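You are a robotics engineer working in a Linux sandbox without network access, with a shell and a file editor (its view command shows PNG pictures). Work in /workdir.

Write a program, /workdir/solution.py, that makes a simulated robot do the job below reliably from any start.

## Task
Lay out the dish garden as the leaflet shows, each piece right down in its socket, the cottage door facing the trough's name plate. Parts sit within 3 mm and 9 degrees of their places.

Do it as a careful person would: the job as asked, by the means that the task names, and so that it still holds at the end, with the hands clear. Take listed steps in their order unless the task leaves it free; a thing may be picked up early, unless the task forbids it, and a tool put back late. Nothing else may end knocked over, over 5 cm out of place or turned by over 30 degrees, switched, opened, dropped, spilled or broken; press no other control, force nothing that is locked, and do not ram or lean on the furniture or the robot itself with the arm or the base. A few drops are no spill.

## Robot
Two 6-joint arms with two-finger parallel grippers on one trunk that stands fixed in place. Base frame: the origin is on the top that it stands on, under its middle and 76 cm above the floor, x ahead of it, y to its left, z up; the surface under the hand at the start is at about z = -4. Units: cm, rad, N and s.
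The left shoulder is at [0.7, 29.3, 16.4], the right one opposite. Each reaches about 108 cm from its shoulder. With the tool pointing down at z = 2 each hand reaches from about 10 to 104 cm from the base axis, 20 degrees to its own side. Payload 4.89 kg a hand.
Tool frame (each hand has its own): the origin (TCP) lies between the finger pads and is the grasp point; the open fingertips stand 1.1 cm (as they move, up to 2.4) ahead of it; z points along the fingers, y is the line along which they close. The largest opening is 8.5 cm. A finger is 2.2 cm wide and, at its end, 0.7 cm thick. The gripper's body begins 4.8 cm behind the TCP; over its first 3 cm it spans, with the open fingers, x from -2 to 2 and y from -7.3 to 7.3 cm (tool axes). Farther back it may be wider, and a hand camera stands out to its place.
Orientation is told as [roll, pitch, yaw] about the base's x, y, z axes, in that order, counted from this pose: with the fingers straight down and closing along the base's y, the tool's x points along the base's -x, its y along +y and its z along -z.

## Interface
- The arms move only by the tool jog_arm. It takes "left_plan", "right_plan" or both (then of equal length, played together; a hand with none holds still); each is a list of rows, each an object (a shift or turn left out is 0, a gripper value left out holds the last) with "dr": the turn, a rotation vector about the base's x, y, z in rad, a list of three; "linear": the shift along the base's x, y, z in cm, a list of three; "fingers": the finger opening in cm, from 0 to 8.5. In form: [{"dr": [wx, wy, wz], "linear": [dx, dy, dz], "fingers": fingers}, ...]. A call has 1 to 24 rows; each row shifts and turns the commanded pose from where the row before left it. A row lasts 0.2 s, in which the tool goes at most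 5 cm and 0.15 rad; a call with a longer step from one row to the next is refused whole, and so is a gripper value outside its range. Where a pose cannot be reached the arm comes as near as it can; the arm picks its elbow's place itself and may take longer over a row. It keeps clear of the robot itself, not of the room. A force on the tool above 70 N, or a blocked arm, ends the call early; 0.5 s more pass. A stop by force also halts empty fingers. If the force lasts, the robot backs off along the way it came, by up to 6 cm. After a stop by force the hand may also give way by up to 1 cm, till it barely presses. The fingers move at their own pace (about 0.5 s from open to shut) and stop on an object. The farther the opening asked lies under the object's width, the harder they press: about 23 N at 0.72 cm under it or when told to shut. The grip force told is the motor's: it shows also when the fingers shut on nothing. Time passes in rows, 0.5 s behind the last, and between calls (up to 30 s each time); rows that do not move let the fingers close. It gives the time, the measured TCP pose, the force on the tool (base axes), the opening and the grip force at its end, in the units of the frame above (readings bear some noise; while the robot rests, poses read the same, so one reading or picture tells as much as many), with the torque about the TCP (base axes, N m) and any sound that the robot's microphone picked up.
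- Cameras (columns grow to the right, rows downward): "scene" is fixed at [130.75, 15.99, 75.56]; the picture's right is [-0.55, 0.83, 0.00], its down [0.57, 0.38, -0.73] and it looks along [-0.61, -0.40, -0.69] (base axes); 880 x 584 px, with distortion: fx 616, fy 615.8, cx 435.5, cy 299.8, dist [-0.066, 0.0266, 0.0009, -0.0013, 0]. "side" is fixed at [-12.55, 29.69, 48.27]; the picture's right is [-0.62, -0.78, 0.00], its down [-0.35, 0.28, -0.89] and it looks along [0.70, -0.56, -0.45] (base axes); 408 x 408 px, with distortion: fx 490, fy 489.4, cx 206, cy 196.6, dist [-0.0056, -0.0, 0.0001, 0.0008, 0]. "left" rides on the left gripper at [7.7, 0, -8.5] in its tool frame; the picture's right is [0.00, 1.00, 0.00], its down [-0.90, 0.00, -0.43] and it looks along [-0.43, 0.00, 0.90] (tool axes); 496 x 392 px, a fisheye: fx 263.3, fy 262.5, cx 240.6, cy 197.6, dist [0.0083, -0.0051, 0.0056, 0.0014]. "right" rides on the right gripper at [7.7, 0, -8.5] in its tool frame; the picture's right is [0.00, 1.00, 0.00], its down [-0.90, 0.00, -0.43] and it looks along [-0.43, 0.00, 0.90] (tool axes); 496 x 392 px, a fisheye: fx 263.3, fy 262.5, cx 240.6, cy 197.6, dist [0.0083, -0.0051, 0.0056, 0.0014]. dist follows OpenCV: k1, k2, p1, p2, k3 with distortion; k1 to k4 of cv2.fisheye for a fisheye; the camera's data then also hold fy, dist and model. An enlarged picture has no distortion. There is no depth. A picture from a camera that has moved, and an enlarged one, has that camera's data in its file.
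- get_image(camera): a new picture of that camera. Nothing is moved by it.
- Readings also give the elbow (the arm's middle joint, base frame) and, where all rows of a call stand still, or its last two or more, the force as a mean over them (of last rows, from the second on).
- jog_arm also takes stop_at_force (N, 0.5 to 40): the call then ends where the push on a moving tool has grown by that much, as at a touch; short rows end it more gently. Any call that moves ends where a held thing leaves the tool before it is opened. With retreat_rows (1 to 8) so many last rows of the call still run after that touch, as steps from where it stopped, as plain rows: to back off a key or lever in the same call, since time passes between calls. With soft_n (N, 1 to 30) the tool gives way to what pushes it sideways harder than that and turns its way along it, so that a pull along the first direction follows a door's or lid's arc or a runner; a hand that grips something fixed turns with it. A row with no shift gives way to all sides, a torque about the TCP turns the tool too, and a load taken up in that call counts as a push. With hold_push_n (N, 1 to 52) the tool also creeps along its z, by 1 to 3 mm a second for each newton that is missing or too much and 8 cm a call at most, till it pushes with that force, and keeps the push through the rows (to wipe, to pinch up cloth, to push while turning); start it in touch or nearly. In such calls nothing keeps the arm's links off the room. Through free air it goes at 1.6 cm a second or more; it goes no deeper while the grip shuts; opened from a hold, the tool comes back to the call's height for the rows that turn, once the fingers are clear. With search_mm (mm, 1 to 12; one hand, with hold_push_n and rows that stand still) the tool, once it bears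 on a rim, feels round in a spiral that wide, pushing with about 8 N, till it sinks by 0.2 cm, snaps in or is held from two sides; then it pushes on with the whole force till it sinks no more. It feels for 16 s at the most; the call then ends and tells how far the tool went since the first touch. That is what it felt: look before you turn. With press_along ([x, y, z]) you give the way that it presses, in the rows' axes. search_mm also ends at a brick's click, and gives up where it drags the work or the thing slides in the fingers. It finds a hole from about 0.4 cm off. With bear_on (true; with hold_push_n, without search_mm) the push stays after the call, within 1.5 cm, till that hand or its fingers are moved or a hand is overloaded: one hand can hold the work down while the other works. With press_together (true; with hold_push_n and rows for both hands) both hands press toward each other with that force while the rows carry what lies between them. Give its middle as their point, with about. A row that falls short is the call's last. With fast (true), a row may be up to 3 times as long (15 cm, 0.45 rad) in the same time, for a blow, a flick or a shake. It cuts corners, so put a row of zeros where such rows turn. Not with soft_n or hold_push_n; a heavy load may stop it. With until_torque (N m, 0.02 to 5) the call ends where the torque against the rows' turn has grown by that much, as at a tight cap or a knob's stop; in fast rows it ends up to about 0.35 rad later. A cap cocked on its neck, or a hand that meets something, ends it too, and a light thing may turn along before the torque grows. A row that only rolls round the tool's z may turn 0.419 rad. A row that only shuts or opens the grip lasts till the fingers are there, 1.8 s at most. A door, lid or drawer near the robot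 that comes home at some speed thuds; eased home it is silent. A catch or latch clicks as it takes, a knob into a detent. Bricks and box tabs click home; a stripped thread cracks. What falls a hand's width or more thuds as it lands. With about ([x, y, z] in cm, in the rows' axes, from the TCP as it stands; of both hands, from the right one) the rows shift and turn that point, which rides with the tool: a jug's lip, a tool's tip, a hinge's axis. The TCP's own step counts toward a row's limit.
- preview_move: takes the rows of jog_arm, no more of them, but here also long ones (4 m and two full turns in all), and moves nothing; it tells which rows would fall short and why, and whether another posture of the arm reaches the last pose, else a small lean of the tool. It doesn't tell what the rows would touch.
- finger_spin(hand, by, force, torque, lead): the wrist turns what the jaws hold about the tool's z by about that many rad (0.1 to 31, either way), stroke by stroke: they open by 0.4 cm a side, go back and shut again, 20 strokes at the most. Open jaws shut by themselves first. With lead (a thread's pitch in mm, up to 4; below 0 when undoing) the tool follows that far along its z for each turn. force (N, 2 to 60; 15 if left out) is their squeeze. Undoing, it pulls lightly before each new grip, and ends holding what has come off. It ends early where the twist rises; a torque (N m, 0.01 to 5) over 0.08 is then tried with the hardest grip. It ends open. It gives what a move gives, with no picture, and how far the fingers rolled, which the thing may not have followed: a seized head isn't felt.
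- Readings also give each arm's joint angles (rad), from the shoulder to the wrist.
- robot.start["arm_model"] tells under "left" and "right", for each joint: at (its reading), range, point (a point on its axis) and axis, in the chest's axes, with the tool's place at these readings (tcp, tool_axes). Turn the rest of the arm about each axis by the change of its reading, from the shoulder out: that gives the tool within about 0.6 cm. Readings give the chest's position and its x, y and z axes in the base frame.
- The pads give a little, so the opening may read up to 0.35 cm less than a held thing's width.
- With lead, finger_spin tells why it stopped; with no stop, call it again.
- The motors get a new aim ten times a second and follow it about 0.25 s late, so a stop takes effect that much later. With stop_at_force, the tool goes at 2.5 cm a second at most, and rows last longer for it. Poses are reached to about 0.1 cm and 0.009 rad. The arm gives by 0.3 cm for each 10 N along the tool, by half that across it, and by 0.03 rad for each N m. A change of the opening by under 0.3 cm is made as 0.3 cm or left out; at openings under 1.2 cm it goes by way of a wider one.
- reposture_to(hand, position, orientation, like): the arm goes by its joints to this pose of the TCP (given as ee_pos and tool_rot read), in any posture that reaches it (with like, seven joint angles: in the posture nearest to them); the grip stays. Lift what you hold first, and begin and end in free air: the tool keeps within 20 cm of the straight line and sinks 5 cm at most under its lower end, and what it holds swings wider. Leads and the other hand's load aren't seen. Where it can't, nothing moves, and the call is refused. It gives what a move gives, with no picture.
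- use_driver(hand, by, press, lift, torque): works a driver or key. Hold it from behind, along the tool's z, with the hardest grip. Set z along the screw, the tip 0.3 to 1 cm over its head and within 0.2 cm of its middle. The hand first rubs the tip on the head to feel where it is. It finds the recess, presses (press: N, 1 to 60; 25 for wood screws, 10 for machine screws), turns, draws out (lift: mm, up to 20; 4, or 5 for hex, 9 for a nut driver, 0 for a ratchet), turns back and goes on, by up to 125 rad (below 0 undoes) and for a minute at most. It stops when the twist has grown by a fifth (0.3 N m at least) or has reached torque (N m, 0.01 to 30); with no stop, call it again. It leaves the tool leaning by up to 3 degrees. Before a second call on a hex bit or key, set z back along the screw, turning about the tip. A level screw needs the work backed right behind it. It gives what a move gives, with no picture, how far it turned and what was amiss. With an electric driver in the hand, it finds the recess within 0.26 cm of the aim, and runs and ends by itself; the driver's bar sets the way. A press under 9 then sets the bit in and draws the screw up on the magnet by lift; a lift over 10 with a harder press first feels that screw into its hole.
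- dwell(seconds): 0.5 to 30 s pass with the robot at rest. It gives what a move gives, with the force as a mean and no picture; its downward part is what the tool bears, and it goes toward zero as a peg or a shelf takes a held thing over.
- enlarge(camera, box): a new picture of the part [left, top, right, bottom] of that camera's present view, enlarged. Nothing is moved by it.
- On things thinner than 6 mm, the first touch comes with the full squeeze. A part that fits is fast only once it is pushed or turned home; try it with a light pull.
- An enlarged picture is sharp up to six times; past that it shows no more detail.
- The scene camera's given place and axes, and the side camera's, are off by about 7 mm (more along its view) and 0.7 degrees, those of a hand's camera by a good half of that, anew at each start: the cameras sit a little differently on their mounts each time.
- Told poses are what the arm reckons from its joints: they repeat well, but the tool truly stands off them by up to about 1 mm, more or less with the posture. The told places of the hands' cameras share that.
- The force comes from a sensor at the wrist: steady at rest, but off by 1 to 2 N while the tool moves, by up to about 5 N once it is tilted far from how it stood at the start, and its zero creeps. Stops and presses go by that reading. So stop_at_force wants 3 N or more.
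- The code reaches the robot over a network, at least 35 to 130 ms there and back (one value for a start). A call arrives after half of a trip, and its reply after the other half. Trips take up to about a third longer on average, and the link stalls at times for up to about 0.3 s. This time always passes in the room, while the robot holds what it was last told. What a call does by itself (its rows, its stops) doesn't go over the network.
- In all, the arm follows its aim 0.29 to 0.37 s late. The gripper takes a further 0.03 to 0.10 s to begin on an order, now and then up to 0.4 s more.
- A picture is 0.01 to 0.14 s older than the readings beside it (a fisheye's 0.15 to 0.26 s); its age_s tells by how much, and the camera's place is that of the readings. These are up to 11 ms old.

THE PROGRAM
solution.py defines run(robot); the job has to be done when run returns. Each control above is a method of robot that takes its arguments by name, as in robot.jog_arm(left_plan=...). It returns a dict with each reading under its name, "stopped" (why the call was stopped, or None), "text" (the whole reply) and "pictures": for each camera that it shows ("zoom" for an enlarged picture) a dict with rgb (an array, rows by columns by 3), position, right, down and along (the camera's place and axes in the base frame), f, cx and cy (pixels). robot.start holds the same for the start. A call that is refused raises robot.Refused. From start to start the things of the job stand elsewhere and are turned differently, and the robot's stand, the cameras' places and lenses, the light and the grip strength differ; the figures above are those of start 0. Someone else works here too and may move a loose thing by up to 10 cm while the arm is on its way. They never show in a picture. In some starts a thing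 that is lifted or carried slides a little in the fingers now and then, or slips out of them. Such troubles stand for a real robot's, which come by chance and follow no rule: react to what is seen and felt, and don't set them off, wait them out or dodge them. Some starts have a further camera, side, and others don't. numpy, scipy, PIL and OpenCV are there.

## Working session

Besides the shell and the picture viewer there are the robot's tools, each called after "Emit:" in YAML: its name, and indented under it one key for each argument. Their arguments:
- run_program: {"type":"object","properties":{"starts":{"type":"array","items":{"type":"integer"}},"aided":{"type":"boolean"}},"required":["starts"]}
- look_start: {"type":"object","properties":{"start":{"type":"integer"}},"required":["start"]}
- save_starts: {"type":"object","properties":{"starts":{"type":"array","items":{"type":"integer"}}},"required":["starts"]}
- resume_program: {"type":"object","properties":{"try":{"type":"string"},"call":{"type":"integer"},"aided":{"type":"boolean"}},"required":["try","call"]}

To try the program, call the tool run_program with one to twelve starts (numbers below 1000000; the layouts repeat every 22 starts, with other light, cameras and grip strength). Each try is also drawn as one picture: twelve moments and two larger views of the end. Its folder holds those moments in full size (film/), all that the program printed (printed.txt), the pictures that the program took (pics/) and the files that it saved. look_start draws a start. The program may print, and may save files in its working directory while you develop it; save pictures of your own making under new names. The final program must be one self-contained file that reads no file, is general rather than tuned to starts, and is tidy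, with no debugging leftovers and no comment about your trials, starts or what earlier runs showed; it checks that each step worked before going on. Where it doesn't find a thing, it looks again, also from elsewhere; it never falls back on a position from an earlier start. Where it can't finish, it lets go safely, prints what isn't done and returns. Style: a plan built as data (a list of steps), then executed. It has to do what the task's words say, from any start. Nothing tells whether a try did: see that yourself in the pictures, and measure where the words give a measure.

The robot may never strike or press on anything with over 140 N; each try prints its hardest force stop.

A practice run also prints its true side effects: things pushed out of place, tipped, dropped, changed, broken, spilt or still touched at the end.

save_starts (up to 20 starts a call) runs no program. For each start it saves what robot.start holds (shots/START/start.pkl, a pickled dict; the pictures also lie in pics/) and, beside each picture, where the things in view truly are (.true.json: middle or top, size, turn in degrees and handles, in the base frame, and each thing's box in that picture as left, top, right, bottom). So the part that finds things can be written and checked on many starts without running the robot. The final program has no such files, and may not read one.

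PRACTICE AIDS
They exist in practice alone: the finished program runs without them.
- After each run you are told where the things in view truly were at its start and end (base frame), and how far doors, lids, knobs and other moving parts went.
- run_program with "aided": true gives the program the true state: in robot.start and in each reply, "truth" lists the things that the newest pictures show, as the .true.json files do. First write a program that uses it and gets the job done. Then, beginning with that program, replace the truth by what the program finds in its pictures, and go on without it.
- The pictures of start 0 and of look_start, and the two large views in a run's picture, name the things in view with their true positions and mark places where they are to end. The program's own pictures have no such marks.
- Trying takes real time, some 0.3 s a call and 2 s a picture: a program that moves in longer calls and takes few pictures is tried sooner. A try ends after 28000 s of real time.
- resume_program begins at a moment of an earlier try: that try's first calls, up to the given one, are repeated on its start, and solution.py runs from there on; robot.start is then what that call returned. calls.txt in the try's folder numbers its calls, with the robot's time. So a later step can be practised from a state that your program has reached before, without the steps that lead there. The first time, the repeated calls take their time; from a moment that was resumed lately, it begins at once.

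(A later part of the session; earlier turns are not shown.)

```bash
cd /workdir && wc -l src/*.py && cat src/a_geometry.py src/b_arm.py src/c_space.py
```

```text
   129 src/a_geometry.py
   120 src/b_arm.py
   200 src/c_space.py
    52 src/d_paints.py
    85 src/e_shapes.py
   323 src/f_sight.py
   175 src/g_kit.py
   173 src/h_bench.py
   202 src/i_finding.py
   215 src/j_moves.py
   133 src/k_rig.py
    24 src/l_plan.py
   304 src/m_job.py
  2135 total
"""Lays out the dish garden as its leaflet shows, with two arms and their cameras.

Lengths are in cm and angles in rad. A pose is a 4 x 4 matrix in the base frame.
"""
from collections import namedtuple
from copy import copy
from dataclasses import dataclass, field, replace
from functools import cached_property, lru_cache
from itertools import islice

import cv2
import numpy as np
from scipy.optimize import least_squares
from scipy.spatial import ConvexHull
from scipy.spatial.transform import Rotation

cv2.setNumThreads(1)

# ---------------------------------------------------------------- poses and solids

X, Y, Z = np.eye(3)
DEG = np.pi / 180


def unit(v):
    v = np.asarray(v, float)
    return v / np.maximum(np.linalg.norm(v, axis=-1, keepdims=True), 1e-12)


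def spin(vector):
    """Rotation matrices of rotation vectors."""
    return Rotation.from_rotvec(vector).as_matrix()


def turn_of(matrix):
    """Rotation vectors of rotation matrices."""
    return Rotation.from_matrix(matrix).as_rotvec()


def angle_between(a, b):
    return np.arccos(np.clip(np.sum(unit(a) * unit(b), axis=-1), -1, 1))


def swing(a, b):
    """The shortest rotation that takes direction a to direction b."""
    axis = np.cross(a, b)
    if np.linalg.norm(axis) < 1e-9:
        axis = np.cross(a, X if abs(a[0]) < 0.9 else Y)
    return spin(unit(axis) * angle_between(a, b))


def pose(at=(0, 0, 0), rotation=np.eye(3)):
    at, rotation = np.asarray(at, float), np.asarray(rotation, float)
    out = np.zeros(np.broadcast_shapes(at.shape[:-1], rotation.shape[:-2]) + (4, 4))
    out[..., :3, :3], out[..., :3, 3], out[..., 3, 3] = rotation, at, 1
    return out


def inv(frame):
    back = np.swapaxes(frame[..., :3, :3], -1, -2)
    return pose(-(back @ frame[..., :3, 3:])[..., 0], back)


def carry(frame, points):
    """Points of a frame (or of a stack of frames) in the frame's parent."""
    points = np.asarray(points, float)
    if points.ndim == 1:
        return frame[..., :3, :3] @ points + frame[..., :3, 3]
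    return points @ np.swapaxes(frame[..., :3, :3], -1, -2) + frame[..., None, :3, 3]


def shifted(frame, by):
    out = frame.copy()
    out[..., :3, 3] += by
    return out


def nudged(frame, twist):
    """The frame shifted by twist[:3] and turned about its origin by twist[3:], in parent axes."""
    return pose(frame[:3, 3] + twist[:3], spin(twist[3:]) @ frame[:3, :3])


def between(a, b, shares):
    """Poses on the straight way from a to b."""
    shares = np.asarray(shares, float)[:, None]
    turn = turn_of(b[:3, :3] @ a[:3, :3].T)
    return pose(a[:3, 3] + shares * (b[:3, 3] - a[:3, 3]), spin(shares * turn) @ a[:3, :3])


def apart(a, b):
    """Distance and angle between two poses."""
    return np.linalg.norm(a[:3, 3] - b[:3, 3]), np.linalg.norm(turn_of(a[:3, :3] @ b[:3, :3].T))


Solid = namedtuple("Solid", "frame half rounding")


def block(xs, ys, zs, frame=np.eye(4)):
    low, high = np.array([xs, ys, zs], float).T
    return Solid(frame @ pose((low + high) / 2), (high - low) / 2, 0.0)


def drum(radius, zs, at=(0, 0)):
    middle = pose([*at, (zs[0] + zs[1]) / 2])
    return Solid(middle, np.array([radius, radius, (zs[1] - zs[0]) / 2]), radius)


def placed(solids, frame):
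    return [solid._replace(frame=frame @ solid.frame) for solid in solids]


def distance_to(solids, points, within=6.0):
    """Signed distance from each point to the nearest solid, capped at `within`."""
    flat = points.reshape(-1, 3).astype(np.float32)
    best = np.full(len(flat), within, np.float32)
    for frame, half, rounding in solids:
        extent = np.abs(frame[:3, :3]) @ half + within
        near = np.flatnonzero(np.abs(flat[:, 2] - frame[2, 3]) < extent[2])
        for axis in (1, 0):
            near = near[np.abs(flat[near, axis] - frame[axis, 3]) < extent[axis]]
        if len(near):
            x, y, z = (np.abs((flat[near] - frame[:3, 3]) @ frame[:3, :3]) - half).T
            side = corner_distance(x + rounding, y + rounding) - rounding
            best[near] = np.minimum(best[near], corner_distance(side, z))
    return best.reshape(points.shape[:-1])


def corner_distance(a, b):
    return np.hypot(np.maximum(a, 0), np.maximum(b, 0)) + np.minimum(np.maximum(a, b), 0)
# ---------------------------------------------------------------- the arms and hands

SIDES = ("right", "left")
MIRROR = {"right": np.eye(4), "left": np.diag([1.0, -1, 1, 1])}
TOOL_DOWN = np.diag([-1.0, 1, -1])
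SHOULDER = np.array([6.0, -42.0, 16.41])
UPPER_ARM, FOREARM, WRIST_OFFSET, WRIST_LINK, HAND_LENGTH = 42.5, 39.2, 13.4, 10.0, 24.2
JOINT_LOW = np.array([-1.2, -1.0, 0.10, -1.05, 0.40, -3.02])
JOINT_HIGH = np.array([1.7, 1.80, 2.768, 4.60, 2.74, 3.02])
JOINT_WEIGHT = np.array([70.0, 70, 45, 25, 25, 9])
CAMERA_IN_TOOL = pose([7.686, 0, -8.472], spin(-0.4449 * Y) @ spin(np.pi / 2 * Z))
WIDEST = 8.5


def link_frames(q):
    """Frames of turret, upper arm, forearm, wrist and tool of the right arm at joints q (n x 6)."""
    pan, lift, elbow, pitch, lean, roll = np.atleast_2d(q).T[..., None]
    turret = pose(SHOULDER, spin(pan * Z))
    upper = turret @ pose(rotation=spin(lift * Y))
    fore = upper @ pose([0, 0, UPPER_ARM], spin(elbow * Y))
    wrist = fore @ pose([0, WRIST_OFFSET, FOREARM], spin(-pitch * Y))
    flange = wrist @ pose([WRIST_LINK, 0, 0], spin((np.pi / 2 - lean) * X) @ spin(-roll * Z))
    return turret, upper, fore, wrist, flange @ pose([0, 0, -HAND_LENGTH], TOOL_DOWN)


def tool_at(side, q):
    return MIRROR[side] @ link_frames(q)[-1] @ MIRROR[side]


def joints_for(side, tools):
    """Joints that put the tool at these poses with the elbow up, and which poses are in reach."""
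    tools = MIRROR[side] @ np.reshape(tools, (-1, 4, 4)) @ MIRROR[side]
    axes = tools[:, :3, :3] @ TOOL_DOWN
    x, y, z = (tools[:, :3, 3] + HAND_LENGTH * axes[:, :, 2] - SHOULDER).T
    out = np.sqrt(np.maximum(x * x + y * y - WRIST_OFFSET ** 2, 0))
    pan = np.arctan2(y, x) - np.arctan2(WRIST_OFFSET, out)
    axes = spin(-pan[:, None] * Z) @ axes
    lean = np.arccos(np.clip(-axes[:, 1, 2], -1, 1))
    slope = np.arctan2(axes[:, 0, 2], axes[:, 2, 2])
    roll = -np.arctan2(axes[:, 1, 0], axes[:, 1, 1])
    r, z = out - WRIST_LINK * np.cos(slope), z + WRIST_LINK * np.sin(slope)
    bend = (r * r + z * z - UPPER_ARM ** 2 - FOREARM ** 2) / (2 * UPPER_ARM * FOREARM)
    elbow = np.arccos(np.clip(bend, -1, 1))
    lift = np.arctan2(r, z) - np.arctan2(FOREARM * np.sin(elbow), UPPER_ARM + FOREARM * np.cos(elbow))
    q = np.stack([pan, lift, elbow, lift + elbow - slope, lean, roll], axis=1)
    return q, (out > 8) & np.all((q > JOINT_LOW) & (q < JOINT_HIGH), axis=1)


def chain(a, b, count):
    """Balls (x, y, z, radius) in a row."""
    return np.linspace(a, b, count)


LINK_BALLS = (
    chain([0, 0, -10, 7], [0, 0, 1.5, 6.5], 3),
    np.vstack([chain([0, 8, 0, 6.2], [0, 16, 0, 6.2], 3), chain([0, 13.8, 7, 5.8], [0, 13.8, 36, 5.6], 7),
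               chain([0, 8, 42.5, 6.2], [0, 16, 42.5, 6.2], 3)]),
    np.vstack([chain([0, 1.6, 0.9, 5.8], [0, 0.7, 9, 5.5], 4), chain([0, 0.7, 13, 5.3], [0, 0.7, 35, 4.4], 7),
               chain([0, -0.2, 39.2, 4.2], [0, 6, 39.2, 4.3], 3)]),
    np.vstack([chain([-2.8, 0, 0, 4.4], [6, 0, 0, 4.2], 4), [[0, -4, 0, 4.2]]]),
    chain([0, 0, -26.2, 4.4], [0, 0, -12.5, 4.1], 6),
)
BODY_BALLS = np.vstack([
    chain([0, -2.1, -7.4, 2.3], [0, 2.1, -7.4, 2.3], 3), [[0, 0, -6.3, 2.1]],
    [[x, y, -10.6, 1.5] for x, y in 2.5 * np.c_[np.cos(np.arange(8) * np.pi / 4), np.sin(np.arange(8) * np.pi / 4)]],
    [[-4.8, y, z, 1.35] for y in (-0.95, 0.95) for z in (-9.1, -11.3)],
    [[x, y, z, 1.0] for y in (-0.75, 0.75) for x, z in ((8.3, -8.9), (9.3, -10.3), (7.1, -9.5), (7.8, -11.1))],
    [[5.3, 0, -11.6, 1.2]],
])


def fingertip(opening):
    """How far the fingertips stand ahead of the TCP."""
    return np.sqrt(5.75 ** 2 - (opening / 2 - 0.57) ** 2) - 3.3


def finger_balls(opening):
    """Both fingers as balls: small ones along the edges of the pads, larger ones for the linkage."""
    face, tip = opening / 2, fingertip(opening)
    edge = [(x, tip - 0.1) for x in (-1.0, -0.5, 0, 0.5, 1.0)]
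    edge += [(x, tip - back) for x in (-1.0, 1.0) for back in (0.7, 1.4, 2.2, 3.0, 3.7)]
    balls = [[x, face + y, z, 0.1] for x, z in edge for y in (0.1, 0.6)]
    balls += [[x, face + 1.0, tip - back, 0.4] for x in (-0.4, 0.4) for back in (1.0, 1.8, 2.6, 3.4)]
    for x in (-0.85, 0.85):
        balls += chain([x, face + 0.75, tip - 4.5, 0.75], [1.4 * x, 1.4, -7.6, 0.8], 4).tolist()
        balls += chain([x, face + 2.55, tip - 5.1, 0.8], [x, 6.0, -6.9 - 0.2 * opening, 0.85], 4).tolist()
    balls = np.array(balls)
    return np.vstack([balls, balls * [1, -1, 1, 1]])


def hand_balls(opening):
    return np.vstack([finger_balls(opening), BODY_BALLS])


def coarse_hand_balls(opening):
    """A few balls that enclose the hand, for travel."""
    face, tip = opening / 2, fingertip(opening)
    finger = np.array([[0, face + 0.6, tip - 0.9, 1.5], [0, face + 0.6, tip - 2.8, 1.5],
                       [0, face + 1.7, tip - 4.9, 2.1], [0, 5.0, -7.3, 2.7]])
    body = [[0, 0, -7.8, 3.6], [-4.5, 0, -10.2, 3.0], [8.1, 0, -9.9, 2.4]]
    return np.vstack([finger, finger * [1, -1, 1, 1], body])


def arm_balls(side, q, extra=np.zeros((0, 4))):
    """Centres (n x balls x 3) and radii of an arm, followed by further balls that ride on the tool."""
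    frames = link_frames(q)
    parts = [carry(MIRROR[side] @ frame, balls[:, :3]) for frame, balls in zip(frames, LINK_BALLS)]
    parts.append(carry(MIRROR[side] @ frames[-1] @ MIRROR[side], extra[:, :3]))
    return np.concatenate(parts, axis=1), np.concatenate([balls[:, 3] for balls in LINK_BALLS + (extra,)])


LINK_START = np.cumsum([0] + [len(balls) for balls in LINK_BALLS])
MAST = [block((-2, 2), (-2, 2), (0, 120)), block((-5, 6), (-5, 5), (0, 13))]


def ball_gaps(centres, radii, others, other_radii):
    """Smallest gap between two sets of balls, for each of n postures."""
    square = (np.sum(centres ** 2, -1)[..., None] + np.sum(others ** 2, -1)[..., None, :]
              - 2 * centres @ np.swapaxes(others, -1, -2))
    return (np.sqrt(np.maximum(square, 0)) - radii[:, None] - other_radii).min(axis=(-1, -2))
# ---------------------------------------------------------------- the room and ways through it

# The trough's frame has its origin under the trough's middle at z = 0, and its y points to the name plate.
# The trough and its board can slide; the room's frame is where the trough's frame is first seen.
TABLE_Z, BOARD_Z, MOSS_Z = -4.0, -2.8, 0.6
TABLE_X, TABLE_Y = (-58.4, 32.1), (-37.0, 43.4)
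BOARD_X, BOARD_Y = (-52.2, 26.5), (-15.9, 15.9)
TROUGH_X, TROUGH_Y, TROUGH_TOP = (-13.9, 13.9), (-9.4, 9.4), 1.0
FURNITURE = {
    "wall": block((-230, 170), (-70, -37.0), (-80, 200)),
    "low shelf": block((-49.4, 42), (-70, -15.33), (55.3, 150)),
    "high shelf": block((-230, -48.8), (-70, -15.53), (66.8, 150)),
    "bracket": block((-2.5, 2.5), (-6, 20.9), (0, 14), pose([-85.35, -34.73, 53.65], spin(0.5 * X))),
    "robot's table": block((-140, -60.7), (-35, 120), (-80, 0)),
    "things behind the robot": block((-140, -91), (-35, 120), (0, 28)),
    "counter": block((34.5, 100), (-40, 26), (-80, 10.7)),
    "things on the counter": block((37, 100), (-40, 30), (5, 17)),
    "leaflet": block((-33.3, 8.8), (0, 30.5), (0, 8), pose([0, -15.9, -4], spin(2.085 * X))),
    "leaflet stand": block((-33.3, 8.8), (-37, -23.6), (-4, 9)),
}
CLUTTER_TOP = 3.6
CLUTTER = block(TABLE_X, TABLE_Y, (-80, CLUTTER_TOP))
OVER_TABLE = block((TABLE_X[0] + 2, TABLE_X[1] - 2), (TABLE_Y[0], TABLE_Y[1] - 4), (-80, 20))
# The right elbow passes under the wall bracket only folded and swung toward the wall.
ELBOW_GATE = np.array([
    [-0.25, -0.60, 2.70, 2.75, 1.2, 0], [-0.52, -0.40, 2.76, 3.30, 1.0, 0], [-0.63, -0.29, 2.76, 3.75, 1.0, 0],
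    [-0.65, -0.20, 2.76, 3.85, 1.0, 0], [-0.56, -0.11, 2.76, 3.85, 1.0, 0], [-0.30, 0.00, 2.70, 3.70, 1.0, 0],
    [0.15, 0.08, 2.35, 2.75, 1.3, 0],
])
RESTS = {"right": np.array([0.9, 0.4, 0.7, 1.6, 1.57, 0]), "left": np.array([-0.6, -0.2, 2.0, 1.8, 1.57, 0])}
RAISING = np.array([0, -0.5, -0.5, -1, 0, 0])
MARGIN, ARM_MARGIN = 0.7, 3.0


class Space:
    """Knows what stands where, and finds joint paths that keep clear of it."""

    def __init__(self):
        self.room, self.trough = np.eye(4), np.eye(4)
        self.postures = {}
        self.riding = {side: coarse_hand_balls(WIDEST) for side in SIDES}
        self.loaded = None
        self.tall = []
        self.random = np.random.default_rng(0)

    def furniture(self):
        return placed(FURNITURE.values(), self.room) + MAST

    def link_room(self, side, q, count=LINK_START[4]):
        """Room to spare between an arm's first `count` balls and all that stands about, and between hand and arm."""
        centres, radii = arm_balls(side, q, self.riding[side])
        first, hand, own = LINK_START[1], LINK_START[4] + 2, LINK_START[2] + 9
        solids = self.furniture() + placed([CLUTTER], self.room) + self.tall
        gaps = distance_to(solids, centres[:, first:count], 5.0 + radii.max()) - radii[first:count]
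        to_itself = ball_gaps(centres[:, hand:], radii[hand:], centres[:, :own], radii[:own])
        return np.minimum(gaps.min(1) - MARGIN, to_itself - 2 * MARGIN)

    def mate_room(self, side, q, mate_posture):
        mate = mate_of(side)
        return ball_gaps(*arm_balls(side, q, self.riding[side]), *arm_balls(mate, mate_posture, self.riding[mate])) - ARM_MARGIN

    def travel_room(self, side, q):
        """Room to spare for a whole arm, which travels above all that is on the table and keeps its load over it."""
        room = np.minimum(self.link_room(side, q, None), self.mate_room(side, q, self.postures[mate_of(side)]))
        if side == self.loaded:
            room = np.minimum(room, -distance_to(placed([OVER_TABLE], self.room), tool_at(side, q)[:, :3, 3]))
        return room

    def is_open(self, side, a, b, allowance=()):
        """Whether the straight joint move from a to b is clear.

        `allowance` lists (posture, lack) pairs: postures that are short of room already, from which
        the arm may move off as long as that gets no worse.
        """
        q = np.linspace(a, b, 2 + int(joint_distance(a, b) / 1.5))
        for part in (q[::5], q):
            room = self.travel_room(side, part)
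            need = np.zeros(len(part))
            for posture, lack in allowance:
                need = np.minimum(need, lack - 0.1 + 0.04 * joint_distance(part, posture))
            if np.any(room < need) or np.any(wrist_reach(part) < 7):
                return False
        return True

    def route(self, side, goal, effort=400):
        """Joint postures from the present one to the goal, joined by clear straight moves, or None."""
        start = self.postures[side]
        allowance = [(q, self.travel_room(side, q)[0]) for q in (start, goal)]
        allowance = [(q, lack) for q, lack in allowance if lack < 0]

        def is_open(a, b):
            return self.is_open(side, a, b, allowance)

        if is_open(start, goal):
            return [start, goal]
        path = self._swing_out(start, goal, is_open) or self._search(start, goal, is_open, effort)
        return path and self._shorten(path, is_open)

    @staticmethod
    def _swing_out(start, goal, is_open):
        """The shortest clear path of the usual shapes, which raise the hand and swing the turret out on their way."""
        paths = [[start, *(np.r_[max(q[0], pan), q[1:]] + rise * RAISING for q in start + np.outer(shares, goal - start)), goal]
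                 for rise in (0, 0.05, 0.12, 0.25) for pan in (-2, *np.arange(0.15, 1, 0.1))
                 for shares in ([0.25], [0.5], [0.75], [0, 0.5], [0.25, 0.75], [0.5, 1], [0, 1])]
        lengths = [joint_distance(np.array(path[1:]), np.array(path[:-1])).sum() for path in paths]
        for index in np.unique(np.round(lengths, 3), return_index=True)[1]:
            path = paths[index]
            if all(in_limits(q) and is_open(q, q) for q in path[1:-1]) and all(map(is_open, path, path[1:])):
                return path
        return None

    def _search(self, start, goal, is_open, effort):
        """Grows a tree of clear moves from each end until the two meet."""
        trees = [[start], [goal]], [[-1], [-1]]
        for attempt in range(effort):
            mine = attempt % 2
            aim = start + (goal - start) * self.random.uniform() + self.random.normal(size=6) * [.4, .25, .35, .5, .3, .3]
            aim = np.clip(aim, JOINT_LOW, JOINT_HIGH)
            for which in (mine, 1 - mine):
                nodes, parents = trees[0][which], trees[1][which]
                nearest = int(np.argmin(joint_distance(np.array(nodes), aim)))
                span = max(joint_distance(nodes[nearest], aim), 1e-6)
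                reach = [share for share in (1.0, 12 / span, 4 / span) if share <= 1]
                tip = next((q for q in (nodes[nearest] + share * (aim - nodes[nearest]) for share in reach)
                            if is_open(nodes[nearest], q)), None)
                if tip is None:
                    break
                nodes.append(tip)
                parents.append(nearest)
                if which != mine and np.allclose(tip, aim):
                    halves = [self._branch(trees[0][k], trees[1][k]) for k in (0, 1)]
                    return halves[0][::-1] + halves[1][1:]
                aim = tip
        return None

    @staticmethod
    def _branch(nodes, parents):
        branch, index = [], len(nodes) - 1
        while index >= 0:
            branch.append(nodes[index])
            index = parents[index]
        return branch

    @staticmethod
    def _shorten(path, is_open):
        short, index = [path[0]], 0
        while index < len(path) - 1:
            index = next(k for k in range(len(path) - 1, index, -1) if k == index + 1 or is_open(path[index], path[k]))
            short.append(path[index])
        return short


def mate_of(side):
    return SIDES[1 - SIDES.index(side)]


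def joint_distance(a, b):
    """Roughly how far the arm's parts travel between two postures."""
    return np.linalg.norm((a - b) * JOINT_WEIGHT, axis=-1)


def in_limits(q):
    return bool(np.all((q > JOINT_LOW) & (q < JOINT_HIGH)))


def wrist_reach(q):
    """How far the wrist stands out from the turret; near zero the turret's angle is undefined."""
    lift, bend = q[..., 1], q[..., 1] + q[..., 2]
    return UPPER_ARM * np.sin(lift) + FOREARM * np.sin(bend) + WRIST_LINK * np.cos(bend - q[..., 3])


def tool_attitudes(yaws, tilts, headings):
    """Tool axes for every yaw, with the fingers leaning by every tilt toward every heading."""
    leans = [np.zeros(3)] + [tilt * np.array([np.sin(h), -np.cos(h), 0]) for tilt in tilts for h in headings]
    return (spin(leans)[:, None] @ spin(np.outer(yaws, Z))[None] @ TOOL_DOWN).reshape(-1, 3, 3)


VIEW_ATTITUDES = tool_attitudes(np.arange(-165, 180, 30) * DEG, np.array([20, 40, 55]) * DEG, np.arange(0, 360, 45) * DEG)
VIEW_RAYS = unit([[np.tan(side), -np.tan(up), 1] for side in (-0.35, 0, 0.35) for up in (0.12, 0.42)])


def viewing_postures(space, side, target, direction, distance):
    """Clear postures in which the hand camera sees the target from about that direction, best first."""
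    rays = carry(pose(rotation=CAMERA_IN_TOOL[:3, :3]), VIEW_RAYS)
    target_in_tool = CAMERA_IN_TOOL[:3, 3] + distance * rays
    axes = np.repeat(VIEW_ATTITUDES, len(rays), axis=0)
    offsets = np.tile(target_in_tool, (len(VIEW_ATTITUDES), 1))
    tools = pose(target - (axes @ offsets[..., None])[..., 0], axes)
    q, reachable = joints_for(side, tools)
    eyes = carry(tools, CAMERA_IN_TOOL[:3, 3])
    miss = angle_between(eyes - target, direction)
    cost = miss + joint_distance(q, space.postures[side]) / 250
    order = np.flatnonzero(reachable & (miss < 0.6))
    order = order[np.argsort(cost[order])]
    for first in range(0, len(order), 40):
        batch = order[first:first + 40]
        for index in batch[space.link_room(side, q[batch], None) > 0.4]:
            sight = np.linspace(eyes[index], target, 16)[:-2]
            if distance_to(space.furniture(), sight).min() > 1.0:
                yield q[index]
```

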